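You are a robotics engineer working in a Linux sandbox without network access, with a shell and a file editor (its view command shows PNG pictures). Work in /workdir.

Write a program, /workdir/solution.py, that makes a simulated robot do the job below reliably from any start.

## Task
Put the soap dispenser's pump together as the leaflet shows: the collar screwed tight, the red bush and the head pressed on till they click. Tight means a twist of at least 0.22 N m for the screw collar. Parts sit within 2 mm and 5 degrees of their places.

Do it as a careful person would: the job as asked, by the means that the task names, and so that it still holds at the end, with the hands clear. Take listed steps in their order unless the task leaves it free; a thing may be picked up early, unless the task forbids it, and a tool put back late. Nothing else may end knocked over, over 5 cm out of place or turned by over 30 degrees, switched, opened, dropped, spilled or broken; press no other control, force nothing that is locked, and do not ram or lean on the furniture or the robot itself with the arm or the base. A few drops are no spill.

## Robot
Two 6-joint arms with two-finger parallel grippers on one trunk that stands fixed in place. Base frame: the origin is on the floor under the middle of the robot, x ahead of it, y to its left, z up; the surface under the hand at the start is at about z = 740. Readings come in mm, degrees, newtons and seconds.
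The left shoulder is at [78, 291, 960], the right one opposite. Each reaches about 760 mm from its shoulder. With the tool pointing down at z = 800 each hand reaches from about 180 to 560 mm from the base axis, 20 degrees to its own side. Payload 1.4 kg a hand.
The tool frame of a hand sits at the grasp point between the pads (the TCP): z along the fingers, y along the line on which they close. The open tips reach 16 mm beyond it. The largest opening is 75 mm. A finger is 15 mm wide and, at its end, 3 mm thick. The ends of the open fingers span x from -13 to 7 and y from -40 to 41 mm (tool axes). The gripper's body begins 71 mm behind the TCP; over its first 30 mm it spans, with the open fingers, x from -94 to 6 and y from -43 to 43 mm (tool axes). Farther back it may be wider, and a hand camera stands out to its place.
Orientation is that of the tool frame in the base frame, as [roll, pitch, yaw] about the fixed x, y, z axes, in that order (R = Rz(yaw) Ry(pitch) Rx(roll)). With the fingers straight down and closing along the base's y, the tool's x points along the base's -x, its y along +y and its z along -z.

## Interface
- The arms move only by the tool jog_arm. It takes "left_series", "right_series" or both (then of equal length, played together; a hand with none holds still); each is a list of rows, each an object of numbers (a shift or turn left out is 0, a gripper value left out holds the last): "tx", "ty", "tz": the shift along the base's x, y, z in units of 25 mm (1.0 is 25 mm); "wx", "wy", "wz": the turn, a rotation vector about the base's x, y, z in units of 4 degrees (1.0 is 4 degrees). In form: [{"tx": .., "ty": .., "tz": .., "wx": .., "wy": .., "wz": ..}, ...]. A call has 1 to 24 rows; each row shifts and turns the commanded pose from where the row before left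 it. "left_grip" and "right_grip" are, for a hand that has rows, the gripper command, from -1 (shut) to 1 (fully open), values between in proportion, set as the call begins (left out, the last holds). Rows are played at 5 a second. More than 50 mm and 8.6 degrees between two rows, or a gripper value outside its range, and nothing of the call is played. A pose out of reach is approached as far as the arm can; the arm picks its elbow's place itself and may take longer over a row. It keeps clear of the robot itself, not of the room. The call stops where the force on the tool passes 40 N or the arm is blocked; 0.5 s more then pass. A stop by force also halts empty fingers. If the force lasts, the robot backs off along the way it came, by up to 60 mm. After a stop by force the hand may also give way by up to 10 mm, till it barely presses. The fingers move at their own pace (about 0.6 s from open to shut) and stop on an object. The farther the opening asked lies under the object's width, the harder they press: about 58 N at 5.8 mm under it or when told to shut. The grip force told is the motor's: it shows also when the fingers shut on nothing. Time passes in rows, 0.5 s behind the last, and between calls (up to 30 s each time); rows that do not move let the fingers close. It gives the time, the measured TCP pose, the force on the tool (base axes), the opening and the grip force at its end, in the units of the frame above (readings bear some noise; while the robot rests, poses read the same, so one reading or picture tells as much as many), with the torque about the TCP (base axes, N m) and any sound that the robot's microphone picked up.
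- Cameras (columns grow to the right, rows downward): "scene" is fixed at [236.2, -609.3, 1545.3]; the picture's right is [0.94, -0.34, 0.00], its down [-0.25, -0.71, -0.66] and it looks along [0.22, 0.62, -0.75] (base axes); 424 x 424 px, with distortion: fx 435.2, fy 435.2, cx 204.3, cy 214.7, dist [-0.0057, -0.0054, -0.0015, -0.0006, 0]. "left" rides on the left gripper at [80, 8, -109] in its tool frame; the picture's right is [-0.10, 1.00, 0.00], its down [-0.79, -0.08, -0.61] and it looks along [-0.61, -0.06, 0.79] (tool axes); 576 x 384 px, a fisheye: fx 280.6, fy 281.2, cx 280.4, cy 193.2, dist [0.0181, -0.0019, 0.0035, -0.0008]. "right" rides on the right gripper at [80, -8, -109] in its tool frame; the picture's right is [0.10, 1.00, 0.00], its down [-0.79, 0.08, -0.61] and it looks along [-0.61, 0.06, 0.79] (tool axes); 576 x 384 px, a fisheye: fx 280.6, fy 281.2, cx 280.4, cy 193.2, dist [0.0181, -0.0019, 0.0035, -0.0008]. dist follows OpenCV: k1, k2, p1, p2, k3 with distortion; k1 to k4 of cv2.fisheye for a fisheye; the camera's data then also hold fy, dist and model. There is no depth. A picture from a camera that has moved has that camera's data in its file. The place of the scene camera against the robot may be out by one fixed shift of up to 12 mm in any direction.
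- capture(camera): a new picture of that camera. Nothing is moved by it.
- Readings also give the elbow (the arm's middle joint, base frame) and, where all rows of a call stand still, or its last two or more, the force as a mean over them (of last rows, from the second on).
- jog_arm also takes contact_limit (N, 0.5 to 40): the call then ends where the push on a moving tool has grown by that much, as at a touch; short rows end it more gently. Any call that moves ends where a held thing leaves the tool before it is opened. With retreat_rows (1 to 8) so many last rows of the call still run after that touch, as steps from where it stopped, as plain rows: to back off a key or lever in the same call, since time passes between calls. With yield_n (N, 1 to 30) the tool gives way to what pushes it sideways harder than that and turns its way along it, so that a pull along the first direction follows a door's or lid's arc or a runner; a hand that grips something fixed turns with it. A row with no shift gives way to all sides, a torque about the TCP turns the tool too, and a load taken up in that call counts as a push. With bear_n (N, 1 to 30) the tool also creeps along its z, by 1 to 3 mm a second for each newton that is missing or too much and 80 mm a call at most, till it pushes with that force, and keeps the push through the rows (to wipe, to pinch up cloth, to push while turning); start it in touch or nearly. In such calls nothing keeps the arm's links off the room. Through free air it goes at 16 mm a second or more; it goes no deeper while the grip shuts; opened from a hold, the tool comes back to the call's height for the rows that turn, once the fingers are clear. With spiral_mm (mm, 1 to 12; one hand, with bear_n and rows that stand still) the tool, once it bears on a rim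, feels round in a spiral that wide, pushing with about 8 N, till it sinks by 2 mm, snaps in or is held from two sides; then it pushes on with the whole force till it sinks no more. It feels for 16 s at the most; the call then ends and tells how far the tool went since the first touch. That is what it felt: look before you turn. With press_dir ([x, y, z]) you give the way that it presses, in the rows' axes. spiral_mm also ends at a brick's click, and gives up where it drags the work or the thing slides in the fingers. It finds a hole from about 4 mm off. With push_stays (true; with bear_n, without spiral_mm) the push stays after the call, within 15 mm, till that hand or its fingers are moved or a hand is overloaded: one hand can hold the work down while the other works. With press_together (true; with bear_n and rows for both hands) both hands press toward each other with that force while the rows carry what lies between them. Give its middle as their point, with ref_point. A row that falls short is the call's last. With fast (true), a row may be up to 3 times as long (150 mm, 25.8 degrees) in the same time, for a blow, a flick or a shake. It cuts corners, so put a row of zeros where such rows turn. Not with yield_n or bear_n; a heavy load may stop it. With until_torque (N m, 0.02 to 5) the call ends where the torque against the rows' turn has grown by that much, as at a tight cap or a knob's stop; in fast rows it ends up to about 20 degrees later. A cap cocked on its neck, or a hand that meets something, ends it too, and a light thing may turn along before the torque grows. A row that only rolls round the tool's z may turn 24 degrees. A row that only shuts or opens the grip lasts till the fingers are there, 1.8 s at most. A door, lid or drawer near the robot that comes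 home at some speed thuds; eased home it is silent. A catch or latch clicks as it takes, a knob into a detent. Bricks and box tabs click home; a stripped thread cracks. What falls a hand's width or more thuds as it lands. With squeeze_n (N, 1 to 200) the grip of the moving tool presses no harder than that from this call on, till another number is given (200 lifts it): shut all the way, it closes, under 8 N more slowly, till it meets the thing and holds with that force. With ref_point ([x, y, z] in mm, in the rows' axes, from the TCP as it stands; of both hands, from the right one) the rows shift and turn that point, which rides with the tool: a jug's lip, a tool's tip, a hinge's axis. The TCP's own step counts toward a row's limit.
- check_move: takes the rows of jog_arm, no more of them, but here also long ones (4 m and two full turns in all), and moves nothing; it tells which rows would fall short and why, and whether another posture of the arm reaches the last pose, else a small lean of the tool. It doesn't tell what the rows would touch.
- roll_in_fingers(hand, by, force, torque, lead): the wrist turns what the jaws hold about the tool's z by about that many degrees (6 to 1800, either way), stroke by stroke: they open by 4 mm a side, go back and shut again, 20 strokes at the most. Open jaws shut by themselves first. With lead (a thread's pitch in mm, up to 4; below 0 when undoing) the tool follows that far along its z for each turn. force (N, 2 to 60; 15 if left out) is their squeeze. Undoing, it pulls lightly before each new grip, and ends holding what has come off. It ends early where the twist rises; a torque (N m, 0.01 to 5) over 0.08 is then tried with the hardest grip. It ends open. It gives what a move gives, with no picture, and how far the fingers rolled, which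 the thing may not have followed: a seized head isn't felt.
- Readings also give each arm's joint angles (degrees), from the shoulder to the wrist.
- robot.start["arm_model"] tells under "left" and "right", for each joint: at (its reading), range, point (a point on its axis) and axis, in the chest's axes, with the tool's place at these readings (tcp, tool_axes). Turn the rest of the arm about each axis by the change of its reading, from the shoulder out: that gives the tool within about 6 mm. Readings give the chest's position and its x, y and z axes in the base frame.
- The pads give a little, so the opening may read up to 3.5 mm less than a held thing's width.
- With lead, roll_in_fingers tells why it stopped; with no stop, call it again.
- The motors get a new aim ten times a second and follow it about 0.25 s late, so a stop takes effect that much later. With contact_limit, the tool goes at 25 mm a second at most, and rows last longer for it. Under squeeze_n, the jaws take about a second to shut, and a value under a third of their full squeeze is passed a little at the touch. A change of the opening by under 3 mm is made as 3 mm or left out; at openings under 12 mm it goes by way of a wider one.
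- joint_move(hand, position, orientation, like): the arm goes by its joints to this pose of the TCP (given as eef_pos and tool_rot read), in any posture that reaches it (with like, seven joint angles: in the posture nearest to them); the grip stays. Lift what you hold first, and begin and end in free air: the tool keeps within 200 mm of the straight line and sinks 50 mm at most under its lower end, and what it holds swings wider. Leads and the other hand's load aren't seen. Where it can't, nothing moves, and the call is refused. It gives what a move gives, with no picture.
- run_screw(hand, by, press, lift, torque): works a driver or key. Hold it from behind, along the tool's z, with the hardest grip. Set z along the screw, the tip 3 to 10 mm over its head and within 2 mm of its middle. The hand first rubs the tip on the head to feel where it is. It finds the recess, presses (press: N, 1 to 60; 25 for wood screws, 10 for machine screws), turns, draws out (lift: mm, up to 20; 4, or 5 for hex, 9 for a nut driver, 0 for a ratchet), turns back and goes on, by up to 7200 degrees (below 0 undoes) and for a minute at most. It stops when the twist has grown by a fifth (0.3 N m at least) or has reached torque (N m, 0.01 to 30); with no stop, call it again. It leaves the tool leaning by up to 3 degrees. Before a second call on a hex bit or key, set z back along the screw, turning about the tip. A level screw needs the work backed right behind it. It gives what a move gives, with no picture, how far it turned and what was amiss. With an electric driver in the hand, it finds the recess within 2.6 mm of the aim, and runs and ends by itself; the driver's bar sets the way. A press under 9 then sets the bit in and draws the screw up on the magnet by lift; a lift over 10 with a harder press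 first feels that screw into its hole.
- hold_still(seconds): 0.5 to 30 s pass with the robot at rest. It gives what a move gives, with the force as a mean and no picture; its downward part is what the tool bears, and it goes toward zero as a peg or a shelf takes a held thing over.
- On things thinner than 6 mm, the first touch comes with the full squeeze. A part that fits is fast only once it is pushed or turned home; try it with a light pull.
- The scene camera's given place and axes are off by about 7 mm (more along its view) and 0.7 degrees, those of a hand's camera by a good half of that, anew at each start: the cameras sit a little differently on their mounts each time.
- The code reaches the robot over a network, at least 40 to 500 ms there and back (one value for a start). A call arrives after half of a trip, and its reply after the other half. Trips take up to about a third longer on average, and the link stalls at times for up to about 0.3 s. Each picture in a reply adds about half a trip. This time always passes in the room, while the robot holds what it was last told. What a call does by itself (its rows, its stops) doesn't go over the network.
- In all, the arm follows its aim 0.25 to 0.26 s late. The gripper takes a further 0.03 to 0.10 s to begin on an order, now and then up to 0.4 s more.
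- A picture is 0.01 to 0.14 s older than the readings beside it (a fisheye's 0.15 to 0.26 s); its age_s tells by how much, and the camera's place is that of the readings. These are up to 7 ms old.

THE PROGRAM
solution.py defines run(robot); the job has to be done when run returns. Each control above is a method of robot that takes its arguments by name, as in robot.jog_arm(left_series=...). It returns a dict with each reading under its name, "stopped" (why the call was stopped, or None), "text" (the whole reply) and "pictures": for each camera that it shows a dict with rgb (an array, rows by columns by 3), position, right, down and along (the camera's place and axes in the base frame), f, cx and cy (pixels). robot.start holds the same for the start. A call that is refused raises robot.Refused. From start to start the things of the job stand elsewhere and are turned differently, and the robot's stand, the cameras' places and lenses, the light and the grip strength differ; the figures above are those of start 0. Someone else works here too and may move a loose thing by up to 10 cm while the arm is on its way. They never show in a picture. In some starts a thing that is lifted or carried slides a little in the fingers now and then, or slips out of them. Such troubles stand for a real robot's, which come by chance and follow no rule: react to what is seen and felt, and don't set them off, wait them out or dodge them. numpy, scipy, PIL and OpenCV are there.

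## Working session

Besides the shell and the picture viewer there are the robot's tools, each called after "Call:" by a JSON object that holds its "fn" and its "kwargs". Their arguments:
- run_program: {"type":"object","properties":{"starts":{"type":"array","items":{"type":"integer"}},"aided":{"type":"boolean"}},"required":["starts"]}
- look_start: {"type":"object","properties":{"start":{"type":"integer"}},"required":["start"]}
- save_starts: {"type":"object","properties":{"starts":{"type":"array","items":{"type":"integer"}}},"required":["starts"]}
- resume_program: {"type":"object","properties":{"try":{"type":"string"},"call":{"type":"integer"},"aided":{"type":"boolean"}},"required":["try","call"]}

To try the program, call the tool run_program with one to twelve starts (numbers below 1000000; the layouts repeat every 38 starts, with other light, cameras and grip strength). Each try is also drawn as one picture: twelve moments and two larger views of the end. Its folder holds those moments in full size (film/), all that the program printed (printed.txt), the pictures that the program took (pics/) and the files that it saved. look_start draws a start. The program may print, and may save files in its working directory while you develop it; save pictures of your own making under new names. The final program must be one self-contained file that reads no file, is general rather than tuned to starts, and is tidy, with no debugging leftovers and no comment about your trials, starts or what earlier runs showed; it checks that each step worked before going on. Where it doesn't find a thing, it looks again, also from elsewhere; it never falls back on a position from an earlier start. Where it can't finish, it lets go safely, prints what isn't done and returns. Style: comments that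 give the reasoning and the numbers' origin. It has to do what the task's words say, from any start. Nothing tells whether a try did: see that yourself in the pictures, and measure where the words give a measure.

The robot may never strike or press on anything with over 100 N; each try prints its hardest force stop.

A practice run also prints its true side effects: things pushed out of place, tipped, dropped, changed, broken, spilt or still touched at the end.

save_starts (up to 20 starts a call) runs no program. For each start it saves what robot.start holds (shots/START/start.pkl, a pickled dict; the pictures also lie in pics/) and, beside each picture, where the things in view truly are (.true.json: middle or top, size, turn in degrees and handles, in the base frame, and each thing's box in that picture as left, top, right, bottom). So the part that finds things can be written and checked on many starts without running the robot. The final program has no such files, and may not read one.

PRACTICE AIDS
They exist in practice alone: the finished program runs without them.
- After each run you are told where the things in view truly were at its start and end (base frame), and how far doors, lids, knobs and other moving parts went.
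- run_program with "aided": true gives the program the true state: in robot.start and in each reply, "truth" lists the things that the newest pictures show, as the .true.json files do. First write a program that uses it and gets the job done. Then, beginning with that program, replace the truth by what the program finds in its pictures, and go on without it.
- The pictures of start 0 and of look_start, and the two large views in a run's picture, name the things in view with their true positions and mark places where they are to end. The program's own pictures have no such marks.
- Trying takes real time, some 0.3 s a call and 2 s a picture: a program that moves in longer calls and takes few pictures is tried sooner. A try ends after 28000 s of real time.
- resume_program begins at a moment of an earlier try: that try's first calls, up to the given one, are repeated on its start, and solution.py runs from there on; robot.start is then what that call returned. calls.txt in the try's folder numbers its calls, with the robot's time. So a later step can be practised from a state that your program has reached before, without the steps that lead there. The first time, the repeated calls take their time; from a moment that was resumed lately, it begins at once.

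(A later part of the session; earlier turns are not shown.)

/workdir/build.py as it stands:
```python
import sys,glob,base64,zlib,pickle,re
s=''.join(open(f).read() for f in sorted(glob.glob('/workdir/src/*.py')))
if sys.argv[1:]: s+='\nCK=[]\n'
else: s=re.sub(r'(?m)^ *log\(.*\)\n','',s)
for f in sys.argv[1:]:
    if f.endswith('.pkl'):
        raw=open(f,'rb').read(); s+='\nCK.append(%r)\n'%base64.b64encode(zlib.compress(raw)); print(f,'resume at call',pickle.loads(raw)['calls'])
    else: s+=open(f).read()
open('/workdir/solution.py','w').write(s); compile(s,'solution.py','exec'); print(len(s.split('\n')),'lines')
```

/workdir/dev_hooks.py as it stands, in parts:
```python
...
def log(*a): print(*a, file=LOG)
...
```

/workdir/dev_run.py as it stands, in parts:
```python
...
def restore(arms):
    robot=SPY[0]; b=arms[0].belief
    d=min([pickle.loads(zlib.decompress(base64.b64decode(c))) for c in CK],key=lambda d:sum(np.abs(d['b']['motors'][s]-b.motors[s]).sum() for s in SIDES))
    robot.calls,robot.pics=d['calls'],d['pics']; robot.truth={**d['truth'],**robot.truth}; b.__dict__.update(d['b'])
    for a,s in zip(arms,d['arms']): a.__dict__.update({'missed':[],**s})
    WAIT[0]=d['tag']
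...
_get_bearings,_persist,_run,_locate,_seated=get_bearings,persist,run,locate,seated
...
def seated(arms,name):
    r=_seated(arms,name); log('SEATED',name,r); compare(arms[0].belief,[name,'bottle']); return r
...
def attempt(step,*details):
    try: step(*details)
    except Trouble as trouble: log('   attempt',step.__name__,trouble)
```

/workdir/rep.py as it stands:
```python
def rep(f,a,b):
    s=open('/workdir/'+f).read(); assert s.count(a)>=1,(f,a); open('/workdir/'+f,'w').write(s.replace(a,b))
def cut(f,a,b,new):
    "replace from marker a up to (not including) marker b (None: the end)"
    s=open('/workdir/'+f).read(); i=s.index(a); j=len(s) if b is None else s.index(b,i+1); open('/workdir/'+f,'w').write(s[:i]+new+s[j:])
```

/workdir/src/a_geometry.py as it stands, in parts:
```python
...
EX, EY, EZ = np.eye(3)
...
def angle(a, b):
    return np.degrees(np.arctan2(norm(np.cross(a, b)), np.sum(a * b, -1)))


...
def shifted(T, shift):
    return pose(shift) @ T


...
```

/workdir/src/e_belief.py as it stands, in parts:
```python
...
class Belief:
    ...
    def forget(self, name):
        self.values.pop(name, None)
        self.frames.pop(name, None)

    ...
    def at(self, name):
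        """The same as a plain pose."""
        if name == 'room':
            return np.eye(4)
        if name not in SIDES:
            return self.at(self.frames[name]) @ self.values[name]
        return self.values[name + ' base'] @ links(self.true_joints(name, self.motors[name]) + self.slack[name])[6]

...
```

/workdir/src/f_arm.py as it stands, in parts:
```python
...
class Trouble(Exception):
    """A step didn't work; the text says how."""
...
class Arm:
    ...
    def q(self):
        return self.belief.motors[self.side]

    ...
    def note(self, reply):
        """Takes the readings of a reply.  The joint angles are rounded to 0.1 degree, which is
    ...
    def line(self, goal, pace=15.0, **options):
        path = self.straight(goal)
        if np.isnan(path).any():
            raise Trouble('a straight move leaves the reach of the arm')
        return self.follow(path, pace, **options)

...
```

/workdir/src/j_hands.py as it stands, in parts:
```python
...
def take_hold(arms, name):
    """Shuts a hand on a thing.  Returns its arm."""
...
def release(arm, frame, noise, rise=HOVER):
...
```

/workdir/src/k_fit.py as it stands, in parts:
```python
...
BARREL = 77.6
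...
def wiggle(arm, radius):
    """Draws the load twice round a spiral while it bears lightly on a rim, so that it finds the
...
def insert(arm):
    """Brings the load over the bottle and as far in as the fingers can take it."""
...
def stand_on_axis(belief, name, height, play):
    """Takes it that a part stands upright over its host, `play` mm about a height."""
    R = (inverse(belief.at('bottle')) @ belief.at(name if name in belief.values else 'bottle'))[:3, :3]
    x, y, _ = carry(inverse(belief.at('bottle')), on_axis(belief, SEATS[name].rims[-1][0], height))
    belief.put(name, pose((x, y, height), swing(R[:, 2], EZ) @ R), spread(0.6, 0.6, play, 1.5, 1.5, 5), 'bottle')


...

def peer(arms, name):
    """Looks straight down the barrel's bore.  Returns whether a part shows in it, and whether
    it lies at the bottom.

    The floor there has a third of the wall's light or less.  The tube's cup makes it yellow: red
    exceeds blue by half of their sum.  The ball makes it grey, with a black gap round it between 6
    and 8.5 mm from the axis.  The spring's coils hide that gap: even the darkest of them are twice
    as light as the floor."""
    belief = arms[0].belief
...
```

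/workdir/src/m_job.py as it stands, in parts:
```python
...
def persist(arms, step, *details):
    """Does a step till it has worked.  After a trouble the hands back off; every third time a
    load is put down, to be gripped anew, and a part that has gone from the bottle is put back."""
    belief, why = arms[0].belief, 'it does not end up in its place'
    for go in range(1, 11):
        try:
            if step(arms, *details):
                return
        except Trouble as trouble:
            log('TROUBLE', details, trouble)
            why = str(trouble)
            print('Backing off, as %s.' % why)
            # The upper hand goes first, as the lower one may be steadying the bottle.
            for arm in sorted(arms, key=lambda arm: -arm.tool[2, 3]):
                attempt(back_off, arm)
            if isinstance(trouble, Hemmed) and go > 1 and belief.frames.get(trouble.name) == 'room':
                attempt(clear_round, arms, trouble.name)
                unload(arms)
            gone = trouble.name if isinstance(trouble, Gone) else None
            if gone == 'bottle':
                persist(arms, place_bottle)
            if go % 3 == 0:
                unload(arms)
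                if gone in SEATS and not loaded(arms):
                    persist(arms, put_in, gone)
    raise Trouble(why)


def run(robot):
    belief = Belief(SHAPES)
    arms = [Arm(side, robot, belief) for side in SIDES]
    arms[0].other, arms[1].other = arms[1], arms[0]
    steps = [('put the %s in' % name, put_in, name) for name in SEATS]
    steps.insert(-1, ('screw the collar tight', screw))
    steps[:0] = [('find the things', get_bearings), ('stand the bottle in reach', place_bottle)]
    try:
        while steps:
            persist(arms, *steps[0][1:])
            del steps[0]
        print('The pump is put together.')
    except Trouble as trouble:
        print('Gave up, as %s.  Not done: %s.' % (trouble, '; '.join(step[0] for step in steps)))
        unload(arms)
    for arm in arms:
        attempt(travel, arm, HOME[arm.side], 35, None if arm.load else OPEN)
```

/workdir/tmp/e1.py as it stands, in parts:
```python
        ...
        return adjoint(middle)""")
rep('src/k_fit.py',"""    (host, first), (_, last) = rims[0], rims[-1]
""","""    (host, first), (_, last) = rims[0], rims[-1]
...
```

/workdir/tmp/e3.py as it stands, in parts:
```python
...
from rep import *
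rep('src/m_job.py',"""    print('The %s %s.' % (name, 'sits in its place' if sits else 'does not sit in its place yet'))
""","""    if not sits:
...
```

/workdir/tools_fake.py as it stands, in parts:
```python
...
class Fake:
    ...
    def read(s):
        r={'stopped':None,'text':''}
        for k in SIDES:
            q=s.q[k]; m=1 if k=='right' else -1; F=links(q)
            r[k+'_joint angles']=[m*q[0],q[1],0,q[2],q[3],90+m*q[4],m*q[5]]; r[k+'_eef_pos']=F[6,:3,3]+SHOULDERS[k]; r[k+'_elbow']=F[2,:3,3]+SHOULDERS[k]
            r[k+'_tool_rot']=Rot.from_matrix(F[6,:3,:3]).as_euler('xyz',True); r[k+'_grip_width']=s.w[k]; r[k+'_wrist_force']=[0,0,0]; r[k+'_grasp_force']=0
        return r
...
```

```bash
cd /workdir && cat > tmp/p2.py <<'E'
import glob,re,numpy as np
def nums(s): return np.array([float(x) for x in re.findall(r'-?\d+\.?\d*',s)])
out=[]
for f in sorted(glob.glob('runs/0[456]*/log.txt')):
    t=open(f).read()
    if 'CHECKPOINT tube' not in t or 'CHECKPOINT ball' not in t: continue
    L=t[t.index('CHECKPOINT tube'):t.index('CHECKPOINT ball')].split('\n')
    k=[i for i,l in enumerate(L) if l.startswith('   in [')]
    if not k: continue
    k=k[0]; off=nums(L[k])[:3]; F=nums(L[k])[3:]
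    hand=[l for l in L[:k] if 'in hand' in l][-1]; lean,tips=nums(hand)[:2]
    lined=[i for i,l in enumerate(L[:k]) if 'lined up' in l]
    last=nums(L[lined[-1]]); dips=sum('dipped' in l for l in L[lined[1]:k]) if len(lined)>1 else 0
    post=[l for l in L[k:k+4] if 'fit tube' in l]
    s=[l for l in L[k:] if l.startswith('SEATED')]
    out.append((s[0].endswith('False'),np.hypot(*off[:2]),off[2],np.hypot(*last[1:3]),last[-1],dips,lean,tips,np.hypot(*F[:2]),len(s),f[5:-8],post[0].strip()[9:] if post else ''))
print(len(out),sum(o[0] for o in out))
A=np.array([o[:9] for o in out],float)
print('good: mean',A[A[:,0]==0].mean(0).round(2),'\n  sd',A[A[:,0]==0].std(0).round(2))
for o in sorted(out,key=lambda o:(-o[0],-o[1]))[:24]: print('%d off %.1f z %.1f lined %.1f tilt %.1f dips %d lean %d tips %.1f F %.1f n %d %s %s'%o)
E
python3 tmp/p2.py | cut -c1-190
```

```text
114 6
good: mean [ 0.    0.9   0.41  1.93  0.35  2.23 20.84 64.15  2.62] 
  sd [0.   0.58 1.29 1.21 0.21 7.07 7.05 1.35 1.72]
1 off 2.0 z 1.3 lined 1.7 tilt 0.8 dips 2 lean 14 tips 63.0 F 3.6 n 5 059_start234 9 share 0.56 surprise 0.3 [ 0.03 -0.21 -0.05  0.01  0.03  0.01]
1 off 1.8 z 1.7 lined 1.4 tilt 0.5 dips 5 lean 14 tips 63.3 F 1.2 n 11 069_start412 11 share 0.20 surprise 1.3 [-0.38 -0.34 -0.21 -0.08  0.03  0.  ]
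1 off 1.8 z -0.7 lined 1.4 tilt 0.6 dips 1 lean 14 tips 64.5 F 5.4 n 5 065_start375 16 share 0.74 surprise 1.2 [ 0.1   0.82 -0.27 -0.11  0.01  0.  ]
1 off 1.4 z -0.3 lined 1.1 tilt 0.4 dips 1 lean 15 tips 64.7 F 3.9 n 12 069_start404 12 share 0.63 surprise 0.5 [ 0.06  0.02 -0.05 -0.29  0.12 -0.  ]
1 off 0.7 z -0.5 lined 2.0 tilt 0.2 dips 1 lean 25 tips 64.8 F 2.1 n 5 065_start376 8 share 0.75 surprise 0.4 [-0.1  -0.18 -0.06  0.    0.    0.  ]
1 off 0.2 z 0.8 lined 4.5 tilt 0.3 dips 1 lean 15 tips 63.7 F 4.3 n 3 049_start8 12 share 0.90 surprise 1.3 [-0.08  0.81 -0.37 -0.08 -0.04  0.01]
0 off 3.5 z 0.5 lined 1.1 tilt 1.1 dips 4 lean 13 tips 63.7 F 1.2 n 1 069_start397 10 share 0.67 surprise 0.5 [ 0.07 -0.09  0.14 -0.04  0.02 -0.  ]
0 off 2.2 z -1.2 lined 4.2 tilt 0.2 dips 2 lean 14 tips 66.0 F 2.4 n 1 049_start5 12 share 0.31 surprise 0.6 [-0.27 -0.43 -0.1  -0.06  0.02 -0.  ]
0 off 1.9 z -1.2 lined 0.7 tilt 0.3 dips 1 lean 32 tips 66.5 F 0.5 n 1 068_start408 32 share 0.71 surprise 2.0 [-0.38 -0.15 -0.93  0.01  0.09  0.01]
0 off 1.9 z -1.4 lined 1.3 tilt 0.2 dips 1 lean 15 tips 66.1 F 3.9 n 1 054_start206 11 share 0.59 surprise 0.5 [ 0.04  0.47  0.1  -0.06  0.   -0.  ]
0 off 1.8 z -1.5 lined 2.9 tilt 0.1 dips 1 lean 14 tips 65.6 F 3.0 n 1 046_start8 8 share 0.70 surprise 0.8 [-0.19  0.14 -0.11  0.1   0.01  0.  ]
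0 off 1.8 z 0.1 lined 1.4 tilt 0.4 dips 3 lean 16 tips 64.8 F 0.9 n 1 052_start108 10 share 0.55 surprise 0.5 [-0.05  0.23 -0.13 -0.03  0.02  0.01]
0 off 1.8 z -1.2 lined 0.9 tilt 0.5 dips 1 lean 26 tips 65.8 F 2.2 n 1 050_start9 13 share 0.57 surprise 0.5 [-0.14 -0.05 -0.1   0.15 -0.02  0.01]
0 off 1.7 z 0.7 lined 1.6 tilt 0.8 dips 1 lean 13 tips 63.1 F 4.8 n 1 050_start23 15 share 0.89 surprise 0.7 [ 0.06 -1.32 -0.29 -0.21  0.04  0.  ]
0 off 1.7 z 2.3 lined 1.3 tilt 0.3 dips 3 lean 26 tips 62.6 F 3.9 n 1 051_start12 21 share 0.76 surprise 1.4 [ 0.31  0.89  0.54  0.53 -0.09 -0.03]
0 off 1.7 z -0.1 lined 1.4 tilt 0.5 dips 1 lean 16 tips 68.0 F 5.5 n 1 058_start210 24 share 0.88 surprise 1.7 [ 0.47  1.61  0.16  1.2  -0.15 -0.  ]
0 off 1.7 z -1.6 lined 1.5 tilt 0.1 dips 2 lean 34 tips 65.0 F 0.4 n 1 061_start256 23 share 0.83 surprise 2.1 [ 0.02  1.05 -0.46 -0.05  0.06  0.02]
0 off 1.7 z 0.7 lined 2.1 tilt 0.5 dips 3 lean 16 tips 64.1 F 0.4 n 1 065_start365 25 share 0.66 surprise 2.4 [ 0.2   1.3   1.13  0.87 -0.19 -0.03]
0 off 1.6 z -0.2 lined 0.7 tilt 0.6 dips 1 lean 15 tips 66.2 F 3.8 n 1 062_start298 9 share 0.89 surprise 0.2 [-0.07 -0.11 -0.04  0.01  0.01  0.  ]
0 off 1.6 z -1.8 lined 4.4 tilt 0.1 dips 2 lean 21 tips 65.9 F 1.2 n 1 049_start19 24 share 0.78 surprise 1.1 [ 0.31  0.89  0.05  1.06 -0.3  -0.  ]
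0 off 1.6 z -0.6 lined 1.3 tilt 0.4 dips 2 lean 34 tips 64.8 F 0.5 n 1 069_start398 19 share 0.89 surprise 1.5 [-0.05 -0.03  0.4   0.46 -0.11 -0.02]
0 off 1.6 z -0.3 lined 1.0 tilt 0.2 dips 1 lean 24 tips 64.8 F 3.6 n 1 052_start131 9 share 0.78 surprise 0.1 [ 0.06  0.21  0.05  0.01 -0.02 -0.  ]
0 off 1.6 z -0.1 lined 1.9 tilt 0.2 dips 2 lean 14 tips 64.5 F 0.3 n 1 059_start230 14 share 0.72 surprise 0.7 [ 0.16 -0.11  0.17 -0.22  0.03 -0.  ]
0 off 1.6 z 0.1 lined 1.4 tilt 0.4 dips 1 lean 15 tips 64.3 F 4.1 n 1 051_start24 14 share 0.90 surprise 0.3 [ 0.19  0.36  0.08  0.11 -0.03  0.  ]
```

```bash
cd /workdir && for d in 069_start404 069_start412 065_start375 065_start376; do echo $d $(awk '/look #/{c=$NF} /SEATED tube False/{print c; exit}' runs/$d/log.txt); done
cat > dev_jig.py <<'E'

def jiggle(arms):
    arm = take_hold(arms, 'barrel')
    seat = arm.tool
    arm.line(shifted(seat, 8 * EZ), 4, free=False)
    wiggle(arm, 4)
    log('   lifted', (arm.tool - seat)[:3, 3], 'tilt %.1f' % angle(arm.belief.at('barrel')[:3, 2], EZ))
    release(arm, 'bottle', np.zeros((6, 6)), 60)
    print('barrel', seated([arm.other, arm], 'barrel'), end=' ')
def get_bearings(arms):
    restore(arms); b=arms[0].belief
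    for a in arms: a.note(SPY[0].start); a.aim=a.q.copy(); a.load=None
    b.forget('tube'); print('at first',seated(arms,'tube'))
    for k in range(6):
        try:
            jiggle(arms); ok=seated(arms,'tube'); print(k+1,ok)
            if ok: break
        except Trouble as t:
            print(t); [attempt(back_off,a) for a in arms]
    raise SystemError('end')
E
python3 build.py dev_hooks.py dev_run.py dev_jig.py runs/069_start412/ck_tube.pkl
```

```text
069_start404 201
069_start412 223
065_start375 186
065_start376 214
runs/069_start412/ck_tube.pkl resume at call 161
2919 lines
```

Call:
{"fn": "resume_program", "kwargs": {"try": "069_start412", "call": 223, "aided": true}}

```text
start 412: the program ran to its end; ended at 455 s after 72 calls; force stops 0; side effects: none; picture: runs/070_start412/film.png
truly, at the start (base frame, mm): soap dispenser middle [544.0, 17.0, 811.0], turned -159.0 degrees; seal ring middle [414.0, 18.0, 745.0], turned -115.0 degrees; pump barrel middle [556.0, 268.0, 753.0], turned 97.0 degrees; dip tube middle [438.0, -343.0, 789.0], turned -89.0 degrees; pump spring middle [359.0, -122.0, 758.0], turned 150.0 degrees; pump piston middle [436.0, -279.0, 785.0], turned -89.0 degrees; guide bush middle [366.0, 208.0, 747.0], turned -72.0 degrees; screw collar middle [532.0, -110.0, 751.0], turned 134.0 degrees; pump head middle [373.0, 283.0, 753.0], turned 148.0 degrees; drying board middle [455.0, 200.0, 771.0], turned -90.0 degrees; drying board middle [435.0, -215.0, 777.0], turned -89.0 degrees
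truly, at the end (base frame, mm): soap dispenser middle [330.0, -19.0, 811.0], turned 179.0 degrees; seal ring middle [329.0, -19.0, 881.0], turned -121.0 degrees; pump barrel middle [330.0, -19.0, 858.0], turned 58.0 degrees; dip tube middle [330.0, -18.0, 799.0], turned -72.0 degrees; pump spring middle [359.0, -122.0, 758.0], turned 150.0 degrees; pump piston middle [436.0, -279.0, 785.0], turned -89.0 degrees; guide bush middle [366.0, 208.0, 747.0], turned -72.0 degrees; screw collar middle [532.0, -110.0, 751.0], turned 134.0 degrees; pump head middle [373.0, 283.0, 753.0], turned 148.0 degrees; drying board middle [435.0, -215.0, 777.0], turned -89.0 degrees; drying board middle [455.0, 200.0, 771.0], turned -90.0 degrees
at first False
barrel True 1 False
barrel True 2 False
barrel True 3 True
FAILED persist
    if step(arms, *details):
       ~~~~^^^^^^^^^^^^^^^^
  File "solution.py", line 2916, in get_bearings
    raise SystemError('end')
SystemError: end
```

```bash
cd /workdir && grep "lifted\|shut\|seated\|belief\|thud\|heard" runs/070_start412/log.txt | grep -v "bottle  belief" | cut -c1-150; sed -i "s/    raise SystemError('end')/    raise Trouble('end')/; s/^def get_bearings(arms):/def persist(arms,*a):/" dev_jig.py; python3 build.py dev_hooks.py dev_run.py dev_jig.py runs/069_start404/ck_tube.pkl
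```

```text
   seated tube [True, None] [ 0.39  0.1  94.92] tilt 0.6
      tube    belief [332.4  -17.15 870.69] tilt 0.1 sd [1.25 1.26 0.58] truth [328.0, -17.0, 859.0] 5 [823.0, 895.0]
   shut 32.3 11.9
   lifted [ 0.   -0.26  8.03] tilt 0.7
   seated barrel [True, True] [-0.03  0.56 78.18] tilt 0.4
      barrel  belief [332.49 -17.25 859.17] tilt 0.4 sd [1.25 1.14 0.62] truth [330.0, -19.0, 858.0] 0 [818.0, 898.0]
   seated tube [False, None] [ 0.42  0.26 95.8 ] tilt 0.2
      tube    belief [332.45 -17.12 871.82] tilt 0.2 sd [1.24 1.24 0.56] truth [327.0, -18.0, 859.0] 5 [823.0, 895.0]
   shut 31.9 11.7
   lifted [ 1.7  -0.01  8.59] tilt 0.4
   seated barrel [True, True] [-0.11  0.4  78.51] tilt 0.2
      barrel  belief [331.91 -17.2  859.55] tilt 0.2 sd [1.23 1.11 0.62] truth [329.0, -19.0, 858.0] 0 [818.0, 898.0]
   seated tube [None, False] [-0.46  0.32 95.8 ] tilt 0.2
      tube    belief [332.16 -17.16 871.86] tilt 0.2 sd [1.22 1.21 0.56] truth [327.0, -18.0, 859.0] 5 [823.0, 895.0]
   shut 32.5 10.6
   lifted [ 0.93 -0.19  8.29] tilt 0.7
   seated barrel [True, True] [-0.39  0.81 78.04] tilt 0.8
      barrel  belief [332.49 -17.02 859.11] tilt 0.8 sd [1.21 1.1  0.61] truth [330.0, -19.0, 858.0] 0 [818.0, 898.0]
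   seated tube [None, False] [ 0.6   0.36 95.8 ] tilt 0.2
      tube    belief [333.03 -17.06 800.06] tilt 0.2 sd [1.22 1.2  0.55] truth [330.0, -18.0, 799.0] 0 [764.0, 834.0]
runs/069_start404/ck_tube.pkl resume at call 150
2919 lines
```

Call:
{"fn": "resume_program", "kwargs": {"try": "069_start404", "call": 201, "aided": true}}

```text
start 404: the program ran to its end; ended at 445 s after 27 calls; force stops 0; side effects: none; picture: runs/071_start404/film.png
truly, at the start (base frame, mm): soap dispenser middle [550.0, -267.0, 811.0], turned 83.0 degrees; seal ring middle [642.0, -344.0, 745.0], turned -135.0 degrees; pump barrel middle [337.0, 306.0, 780.0], turned -96.0 degrees; dip tube middle [456.0, -424.0, 789.0], turned -90.0 degrees; valve ball middle [451.0, 85.0, 758.0], turned -162.0 degrees; pump spring middle [490.0, -90.0, 758.0], turned -85.0 degrees; pump piston middle [455.0, -360.0, 785.0], turned -90.0 degrees; guide bush middle [461.0, 165.0, 747.0], turned 102.0 degrees; screw collar middle [366.0, -207.0, 751.0], turned 177.0 degrees; pump head middle [374.0, 9.0, 753.0], turned -29.0 degrees; drying board middle [399.0, 170.0, 771.0], turned -73.0 degrees; drying board middle [455.0, -296.0, 777.0], turned -90.0 degrees
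truly, at the end (base frame, mm): soap dispenser middle [319.0, -83.0, 811.0], turned 114.0 degrees; seal ring middle [319.0, -83.0, 881.0], turned -94.0 degrees; pump barrel middle [319.0, -84.0, 858.0], turned -179.0 degrees; dip tube middle [318.0, -84.0, 799.0], turned -91.0 degrees; valve ball middle [451.0, 85.0, 758.0], turned -162.0 degrees; pump spring middle [490.0, -90.0, 758.0], turned -85.0 degrees; pump piston middle [455.0, -360.0, 785.0], turned -90.0 degrees; guide bush middle [461.0, 165.0, 747.0], turned 102.0 degrees; screw collar middle [366.0, -207.0, 751.0], turned 177.0 degrees; pump head middle [374.0, 9.0, 753.0], turned -29.0 degrees; drying board middle [455.0, -296.0, 777.0], turned -90.0 degrees; drying board middle [399.0, 170.0, 771.0], turned -73.0 degrees
at first False
barrel True 1 True
Gave up, as end.  Not done: find the things; stand the bottle in reach; put the ring in; put the barrel in; put the tube in; put the ball in; put the spring in; put the piston in; put the bush in; put the collar in; screw the collar tight; put the head in.
```

```bash
cd /workdir && echo barrel-not-seated: $(grep -l "SEATED barrel False" runs/0[456]*/log.txt | wc -l) of $(grep -l "SEATED barrel" runs/0[456]*/log.txt | wc -l); grep -l "SEATED barrel False" runs/0[456]*/log.txt; cat > tmp/e4.py <<'E'
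import sys; sys.path.insert(0,'/workdir')
from rep import *
cut('src/k_fit.py','def jiggle(arms):','def peer(','''def jiggle(arms):
    """A part may hang in the barrel by friction alone, or the tube may stand on the floor beside the
    hole.  To free it, the barrel is lifted by 8 mm, rocked in the neck and let drop back."""
    arm = take_hold(arms, 'barrel')
    with contextlib.suppress(Trouble):
        arm.line(shifted(arm.tool, 8 * EZ), 4, free=False)
        wiggle(arm, 4)
    try:
        release(arm, 'bottle', np.zeros((6, 6)), 60)
    finally:
        stand_on_axis(arm.belief, 'barrel', BARREL, 1)


''')
E
python3 tmp/e4.py; cat > dev_jig.py <<'E'

def persist(arms,*a):
    restore(arms); b=arms[0].belief
    for a in arms: a.note(SPY[0].start); a.aim=a.q.copy(); a.load=None
    b.forget('tube')
    for name in ('tube','ball'): _persist(arms,put_in,name)
    raise Trouble('end')
E
python3 build.py dev_hooks.py dev_run.py dev_jig.py runs/069_start412/ck_tube.pkl
```

```text
barrel-not-seated: 6 of 115
runs/054_start200/log.txt
runs/054_start201/log.txt
runs/054_start206/log.txt
runs/058_start212/log.txt
runs/058_start213/log.txt
runs/058_start214/log.txt
runs/069_start412/ck_tube.pkl resume at call 161
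2912 lines
```

Call:
{"fn": "resume_program", "kwargs": {"try": "069_start412", "call": 223, "aided": true}}

```text
start 412: the program ran to its end; ended at 437 s after 66 calls; force stops 0; side effects: none; picture: runs/072_start412/film.png
truly, at the start (base frame, mm): soap dispenser middle [544.0, 17.0, 811.0], turned -159.0 degrees; seal ring middle [414.0, 18.0, 745.0], turned -115.0 degrees; pump barrel middle [556.0, 268.0, 753.0], turned 97.0 degrees; dip tube middle [438.0, -343.0, 789.0], turned -89.0 degrees; pump spring middle [359.0, -122.0, 758.0], turned 150.0 degrees; pump piston middle [436.0, -279.0, 785.0], turned -89.0 degrees; guide bush middle [366.0, 208.0, 747.0], turned -72.0 degrees; screw collar middle [532.0, -110.0, 751.0], turned 134.0 degrees; pump head middle [373.0, 283.0, 753.0], turned 148.0 degrees; drying board middle [455.0, 200.0, 771.0], turned -90.0 degrees; drying board middle [435.0, -215.0, 777.0], turned -89.0 degrees
truly, at the end (base frame, mm): soap dispenser middle [330.0, -20.0, 811.0], turned 179.0 degrees; seal ring middle [329.0, -19.0, 881.0], turned -121.0 degrees; pump barrel middle [329.0, -19.0, 858.0], turned 59.0 degrees; pump spring middle [359.0, -122.0, 758.0], turned 150.0 degrees; pump piston middle [436.0, -279.0, 785.0], turned -89.0 degrees; guide bush middle [366.0, 208.0, 747.0], turned -72.0 degrees; screw collar middle [532.0, -110.0, 751.0], turned 134.0 degrees; pump head middle [373.0, 283.0, 753.0], turned 148.0 degrees; drying board middle [435.0, -215.0, 777.0], turned -89.0 degrees; drying board middle [455.0, 200.0, 771.0], turned -90.0 degrees
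Gave up, as end.  Not done: find the things; stand the bottle in reach; put the ring in; put the barrel in; put the tube in; put the ball in; put the spring in; put the piston in; put the bush in; put the collar in; screw the collar tight; put the head in.
```

```bash
cd /workdir && grep "^grasp\|SEATED\|TROUBLE\|peer" runs/072_start412/log.txt | cut -c1-120; for d in 054_start200 054_start201 054_start206 058_start212 058_start213 058_start214; do echo $d; grep -B1 -A1 "SEATED barrel False" runs/$d/log.txt | grep -v SEATED | cut -c1-140 | head -2; done
```

```text
   peer tube 0.48 48.6559 56.98079 74.5686
SEATED tube False
grasp barrel right cost 5.2 opening 45.5 pitch 15
   peer tube 0.57 7.255474 6.8357196 51.928
SEATED tube True
grasp ball left cost 2.7 opening 26 pitch 15
   peer ball -0.09 11.55913 5.1918793 42.250748
SEATED ball True
054_start200
   seated barrel [None, False] [ 0.23  0.3  79.6 ] tilt 0.1
      bottle  belief [339.49 -53.62 811.75] tilt 0.1 sd [0.77 0.75 0.19] truth [338.0, -52.0, 811.0] 0 [740.0, 882.0]
054_start201
   seated barrel [None, False] [ 0.22 -0.03 79.6 ] tilt 0.2
      bottle  belief [349.27  -2.01 812.72] tilt 0.2 sd [0.91 0.93 0.24] truth [351.0, -6.0, 811.0] 0 [740.0, 882.0]
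054_start206
   seated barrel [None, False] [ 0.26  0.21 79.6 ] tilt 0.2
      bottle  belief [323.09 -51.46 812.29] tilt 0.2 sd [0.77 0.77 0.19] truth [328.0, -52.0, 811.0] 0 [740.0, 882.0]
058_start212
   seated barrel [False, False] [ 0.08  0.03 79.6 ] tilt 0.2
      bottle  belief [355.43  -1.87 811.87] tilt 0.2 sd [0.69 0.71 0.19] truth [349.0, 2.0, 811.0] 0 [740.0, 882.0]
058_start213
   seated barrel [False, False] [ 0.43 -0.66 79.6 ] tilt 0.1
      bottle  belief [362.61   3.48 811.89] tilt 0.1 sd [0.84 0.8  0.18] truth [372.0, 2.0, 811.0] 0 [740.0, 882.0]
058_start214
   seated barrel [False, False] [-0.09 -0.3  79.6 ] tilt 0.1
      bottle  belief [323.   -80.52 812.03] tilt 0.1 sd [0.78 0.81 0.19] truth [320.0, -81.0, 811.0] 0 [740.0, 882.0]
```

```bash
cd /workdir && cat dev_drop.py | head -12; for d in 054_start200 058_start212; do grep -c "$(sed -n 3p dev_drop.py | cut -c1-30)" runs/$d/solution.py; grep -i "drop" runs/$d/log.txt | grep -v landing | head -2 | cut -c1-120; done; cat > tmp/e5.py <<'E'
import sys; sys.path.insert(0,'/workdir')
from rep import *
rep('src/m_job.py',"'Backing off, as %s.'","'Backing off: %s.'")
rep('src/m_job.py',"'Gave up, as %s.  Not done","'Gave up: %s.  Not done")
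E
python3 tmp/e5.py; cp -r src tmp/src_bak13; python3 build.py && python3 lint.py | grep -v shadows; grep -nE "#.*\b(trial|tried|starts?|runs?|debug|TODO)\b" solution.py | cut -c1-140; grep -n "print(" solution.py; cp solution.py tmp/final_v2.py; md5sum solution.py
```

```text
_insert=insert; RND=np.random.default_rng(); DROPS={n:int(RND.uniform()<(.3 if n=='ball' else .6)) for n in SEATS}; DROPS['ring']=2
def insert(arm):
    name=arm.load; b=arm.belief
    if DROPS[name]>0:
        DROPS[name]-=1; S=SEATS[name]
        R=choose_heading(arm,on_axis(b,'bottle',S.free),S.above-S.free,[name,'bottle'])
        goal=arm.motors_for(upright_at(arm,R,on_axis(b,'bottle',S.above))); make_way(arm,goal[None]); path=route(arm,goal)
        if path is not None:
            fine=[q for a,c in zip([arm.q,*path],path) for q in ramp_to(a,c,10)]
            arm.follow(fine[:max(1,int(RND.uniform(0,0.85)*len(fine)))])
        log('DROP',name,b.at(name)[:3,3])
2
DROP ring [ 358.37 -228.73  847.18]
TROUBLE ('ring',) DROP ring
2
DROP ring [429.    39.91 840.45]
TROUBLE ('ring',) DROP ring
2767 lines
unused top ['run', '_']
unused attr set()
long lines 0 120
555:# From robot.start['arm_model']: for each joint the offset that leads to it, its axis and its
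1100:    # The shortest way over them is tried, and a leg that proves blocked is struck out.
1492:    # Which board is which shows in its length.  The first fits start far off, so each round
2498:    # Resting on the thread's start, the collar's foot is at 135 mm; screwed home, at 129.
2685:        print('The %s does not sit in its place yet.' % name)
2733:            print('Backing off: %s.' % why)
2761:        print('The pump is put together.')
2763:        print('Gave up: %s.  Not done: %s.' % (trouble, '; '.join(step[0] for step in steps)))
bb8abf339665b151e78f00ed2ee792c1  solution.py
```

Call:
{"fn": "run_program", "kwargs": {"starts": [390,392,393,394,395,399,400,401], "aided": false}}

```text
start 390: the program ran to its end; ended at 1259 s after 661 calls; force stops 0; side effects: none; picture: runs/073_start390/film.png
truly, at the start (base frame, mm): soap dispenser middle [456.0, 7.0, 811.0], turned 126.0 degrees; seal ring middle [373.0, -322.0, 754.0], turned 79.0 degrees; pump barrel middle [370.0, 263.0, 780.0], turned -23.0 degrees; dip tube middle [419.0, -358.0, 789.0], turned -96.0 degrees; valve ball middle [518.0, 197.0, 746.0], turned 178.0 degrees; pump spring middle [538.0, -299.0, 758.0], turned -84.0 degrees; pump piston middle [426.0, -294.0, 785.0], turned -96.0 degrees; guide bush middle [428.0, 377.0, 747.0], turned -164.0 degrees; screw collar middle [496.0, -180.0, 759.0], turned -87.0 degrees; pump head middle [350.0, 38.0, 753.0], turned -101.0 degrees; drying board middle [432.0, -230.0, 777.0], turned -96.0 degrees; drying board middle [431.0, 213.0, 771.0], turned -95.0 degrees
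truly, at the end (base frame, mm): soap dispenser middle [334.0, -52.0, 811.0], turned 115.0 degrees; pump barrel middle [334.0, -52.0, 858.0], turned -75.0 degrees; pump piston middle [333.0, -52.0, 903.0], turned -51.0 degrees; guide bush middle [334.0, -52.0, 900.0], turned 144.0 degrees; screw collar middle [334.0, -52.0, 880.0], turned -51.0 degrees; pump head middle [321.0, -52.0, 938.0], turned -89.0 degrees; drying board middle [433.0, -230.0, 777.0], turned -96.0 degrees; drying board middle [431.0, 213.0, 771.0], turned -95.0 degrees
The pump is put together.

start 392: the program ran to its end; ended at 986 s after 650 calls; force stops 0; side effects: none; picture: runs/073_start392/film.png
truly, at the start (base frame, mm): soap dispenser middle [434.0, -225.0, 811.0], turned 63.0 degrees; seal ring middle [430.0, -341.0, 745.0], turned 134.0 degrees; pump barrel middle [577.0, 334.0, 753.0], turned 173.0 degrees; dip tube middle [602.0, -415.0, 789.0], turned -79.0 degrees; pump spring middle [550.0, -150.0, 770.0], turned 44.0 degrees; pump piston middle [589.0, -352.0, 785.0], turned -79.0 degrees; guide bush middle [454.0, 19.0, 747.0], turned -62.0 degrees; screw collar middle [464.0, 160.0, 751.0], turned 85.0 degrees; pump head middle [480.0, 91.0, 753.0], turned 1.0 degrees; drying board middle [555.0, 150.0, 771.0], turned -90.0 degrees; drying board middle [577.0, -290.0, 777.0], turned -79.0 degrees
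truly, at the end (base frame, mm): soap dispenser middle [359.0, 2.0, 811.0], turned 93.0 degrees; pump barrel middle [359.0, 1.0, 858.0], turned 142.0 degrees; pump piston middle [359.0, 2.0, 903.0], turned -36.0 degrees; guide bush middle [359.0, 1.0, 900.0], turned -64.0 degrees; screw collar middle [359.0, 2.0, 880.0], turned 57.0 degrees; pump head middle [362.0, -11.0, 937.0], turned 11.0 degrees; drying board middle [575.0, -289.0, 777.0], turned -79.0 degrees; drying board middle [555.0, 150.0, 771.0], turned -90.0 degrees
Backing off: the tube is not where it was.
Backing off: the tube is not where it was.
The spring does not sit in its place yet.
The bush does not sit in its place yet.
The pump is put together.

start 393: the program ran to its end; ended at 918 s after 623 calls; force stops 0; side effects: none; picture: runs/073_start393/film.png
truly, at the start (base frame, mm): soap dispenser middle [432.0, 35.0, 811.0], turned 10.0 degrees; seal ring middle [555.0, 111.0, 745.0], turned 18.0 degrees; pump barrel middle [547.0, 370.0, 780.0], turned -111.0 degrees; dip tube middle [421.0, -309.0, 789.0], turned -81.0 degrees; pump spring middle [557.0, -221.0, 758.0], turned 101.0 degrees; pump piston middle [410.0, -246.0, 785.0], turned -81.0 degrees; guide bush middle [419.0, 329.0, 747.0], turned 23.0 degrees; screw collar middle [336.0, -26.0, 759.0], turned 82.0 degrees; pump head middle [314.0, 309.0, 753.0], turned 37.0 degrees; drying board middle [361.0, 274.0, 771.0], turned -92.0 degrees; drying board middle [400.0, -182.0, 777.0], turned -81.0 degrees
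truly, at the end (base frame, mm): soap dispenser middle [432.0, 34.0, 811.0], turned 9.0 degrees; pump barrel middle [432.0, 33.0, 858.0], turned -162.0 degrees; pump piston middle [432.0, 33.0, 903.0], turned -42.0 degrees; guide bush middle [432.0, 33.0, 900.0], turned -17.0 degrees; screw collar middle [432.0, 34.0, 880.0], turned 86.0 degrees; pump head middle [442.0, 26.0, 937.0], turned 53.0 degrees; drying board middle [361.0, 274.0, 771.0], turned -92.0 degrees; drying board middle [399.0, -183.0, 777.0], turned -81.0 degrees
The pump is put together.

start 394: the program ran to its end; ended at 1309 s after 778 calls; force stops 0; side effects: none; picture: runs/073_start394/film.png
truly, at the start (base frame, mm): soap dispenser middle [532.0, -76.0, 811.0], turned 1.0 degrees; seal ring middle [449.0, -166.0, 751.0], turned 132.0 degrees; pump barrel middle [560.0, 131.0, 753.0], turned 85.0 degrees; dip tube middle [432.0, -459.0, 789.0], turned -83.0 degrees; pump spring middle [526.0, -494.0, 758.0], turned -123.0 degrees; pump piston middle [424.0, -395.0, 785.0], turned -83.0 degrees; guide bush middle [527.0, -6.0, 747.0], turned -54.0 degrees; screw collar middle [358.0, 76.0, 751.0], turned -21.0 degrees; pump head middle [375.0, -101.0, 753.0], turned -133.0 degrees; drying board middle [451.0, 102.0, 771.0], turned -92.0 degrees; drying board middle [416.0, -332.0, 777.0], turned -83.0 degrees
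truly, at the end (base frame, mm): soap dispenser middle [330.0, -1.0, 811.0], turned 29.0 degrees; pump barrel middle [330.0, -1.0, 858.0], turned 67.0 degrees; pump piston middle [329.0, -1.0, 903.0], turned -37.0 degrees; guide bush middle [330.0, -1.0, 900.0], turned 110.0 degrees; screw collar middle [330.0, -1.0, 880.0], turned -104.0 degrees; pump head middle [317.0, -5.0, 937.0], turned -74.0 degrees; drying board middle [415.0, -332.0, 777.0], turned -83.0 degrees; drying board middle [451.0, 102.0, 771.0], turned -92.0 degrees
The pump is put together.

start 395: the program ran to its end; ended at 1140 s after 556 calls; force stops 0; side effects: none; picture: runs/073_start395/film.png
truly, at the start (base frame, mm): soap dispenser middle [389.0, 11.0, 811.0], turned 179.0 degrees; seal ring middle [408.0, -60.0, 745.0], turned -7.0 degrees; pump barrel middle [425.0, 91.0, 780.0], turned -37.0 degrees; dip tube middle [584.0, -309.0, 789.0], turned -83.0 degrees; pump spring middle [423.0, -152.0, 758.0], turned 13.0 degrees; pump piston middle [576.0, -245.0, 785.0], turned -83.0 degrees; guide bush middle [478.0, 438.0, 747.0], turned 82.0 degrees; screw collar middle [513.0, -261.0, 757.0], turned -179.0 degrees; pump head middle [582.0, 368.0, 753.0], turned 6.0 degrees; drying board middle [505.0, 250.0, 771.0], turned -90.0 degrees
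truly, at the end (base frame, mm): soap dispenser middle [348.0, 13.0, 811.0], turned 179.0 degrees; pump barrel middle [349.0, 13.0, 858.0], turned -50.0 degrees; pump piston middle [348.0, 13.0, 903.0], turned -54.0 degrees; guide bush middle [349.0, 13.0, 900.0], turned 26.0 degrees; screw collar middle [348.0, 13.0, 880.0], turned -148.0 degrees; pump head middle [335.0, 14.0, 937.0], turned -94.0 degrees; drying board middle [505.0, 250.0, 771.0], turned -90.0 degrees; drying board middle [568.0, -181.0, 777.0], turned -84.0 degrees
The pump is put together.

start 399: the program ran to its end; ended at 1077 s after 714 calls; force stops 0; side effects: none; picture: runs/073_start399/film.png
truly, at the start (base frame, mm): soap dispenser middle [516.0, -1.0, 811.0], turned -123.0 degrees; seal ring middle [405.0, -180.0, 753.0], turned -147.0 degrees; pump barrel middle [382.0, 281.0, 780.0], turned 126.0 degrees; dip tube middle [455.0, -348.0, 789.0], turned -90.0 degrees; valve ball middle [516.0, 310.0, 746.0], turned -31.0 degrees; pump spring middle [492.0, -225.0, 770.0], turned 164.0 degrees; pump piston middle [455.0, -284.0, 785.0], turned -90.0 degrees; guide bush middle [536.0, 98.0, 747.0], turned 63.0 degrees; screw collar middle [551.0, -281.0, 751.0], turned 21.0 degrees; pump head middle [357.0, -60.0, 753.0], turned -155.0 degrees; drying board middle [351.0, 143.0, 771.0], turned -103.0 degrees; drying board middle [455.0, -220.0, 777.0], turned -90.0 degrees
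truly, at the end (base frame, mm): soap dispenser middle [422.0, 1.0, 811.0], turned -117.0 degrees; pump barrel middle [421.0, 1.0, 858.0], turned 88.0 degrees; pump piston middle [422.0, 1.0, 903.0], turned -60.0 degrees; guide bush middle [421.0, 1.0, 900.0], turned 36.0 degrees; screw collar middle [422.0, 1.0, 880.0], turned 48.0 degrees; pump head middle [414.0, 11.0, 937.0], turned -143.0 degrees; drying board middle [455.0, -220.0, 777.0], turned -90.0 degrees; drying board middle [351.0, 143.0, 771.0], turned -103.0 degrees
Backing off: a straight move leaves the reach of the arm.
Backing off: a straight move leaves the reach of the arm.
The pump is put together.

start 400: the program ran to its end; ended at 1051 s after 586 calls; force stops 0; side effects: none; picture: runs/073_start400/film.png
truly, at the start (base frame, mm): soap dispenser middle [465.0, -37.0, 811.0], turned 32.0 degrees; seal ring middle [597.0, -72.0, 745.0], turned 105.0 degrees; pump barrel middle [417.0, 247.0, 780.0], turned 116.0 degrees; dip tube middle [508.0, -436.0, 789.0], turned -86.0 degrees; valve ball middle [485.0, 321.0, 746.0], turned -144.0 degrees; pump spring middle [406.0, -234.0, 758.0], turned 118.0 degrees; pump piston middle [504.0, -372.0, 785.0], turned -86.0 degrees; guide bush middle [522.0, 207.0, 759.0], turned -146.0 degrees; screw collar middle [604.0, -392.0, 751.0], turned -41.0 degrees; pump head middle [586.0, 214.0, 753.0], turned 12.0 degrees; drying board middle [505.0, 150.0, 771.0], turned -90.0 degrees; drying board middle [500.0, -308.0, 777.0], turned -86.0 degrees
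truly, at the end (base frame, mm): soap dispenser middle [360.0, 0.0, 811.0], turned 39.0 degrees; pump barrel middle [359.0, 1.0, 858.0], turned 63.0 degrees; pump piston middle [359.0, 1.0, 903.0], turned -35.0 degrees; guide bush middle [359.0, 1.0, 900.0], turned -103.0 degrees; screw collar middle [360.0, 0.0, 880.0], turned 5.0 degrees; pump head middle [362.0, -12.0, 937.0], turned 13.0 degrees; drying board middle [499.0, -308.0, 777.0], turned -86.0 degrees; drying board middle [505.0, 150.0, 771.0], turned -90.0 degrees
The pump is put together.

start 401: the program ran to its end; ended at 848 s after 594 calls; force stops 0; side effects: none; picture: runs/073_start401/film.png
truly, at the start (base frame, mm): soap dispenser middle [448.0, 74.0, 811.0], turned 59.0 degrees; seal ring middle [604.0, -224.0, 751.0], turned 9.0 degrees; pump barrel middle [551.0, 380.0, 780.0], turned 149.0 degrees; dip tube middle [538.0, -323.0, 789.0], turned -97.0 degrees; valve ball middle [648.0, 353.0, 746.0], turned -2.0 degrees; pump spring middle [651.0, -329.0, 758.0], turned 163.0 degrees; pump piston middle [545.0, -260.0, 785.0], turned -97.0 degrees; guide bush middle [632.0, -2.0, 747.0], turned 27.0 degrees; screw collar middle [478.0, -339.0, 758.0], turned 146.0 degrees; pump head middle [543.0, 210.0, 753.0], turned 160.0 degrees
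truly, at the end (base frame, mm): soap dispenser middle [355.0, 0.0, 811.0], turned 47.0 degrees; pump barrel middle [355.0, 0.0, 858.0], turned 100.0 degrees; pump piston middle [354.0, 0.0, 903.0], turned -57.0 degrees; guide bush middle [355.0, 0.0, 900.0], turned 60.0 degrees; screw collar middle [355.0, 0.0, 880.0], turned 136.0 degrees; pump head middle [367.0, -2.0, 937.0], turned 81.0 degrees; drying board middle [552.0, -196.0, 777.0], turned -97.0 degrees; drying board middle [597.0, 165.0, 771.0], turned -105.0 degrees
The pump is put together.
```

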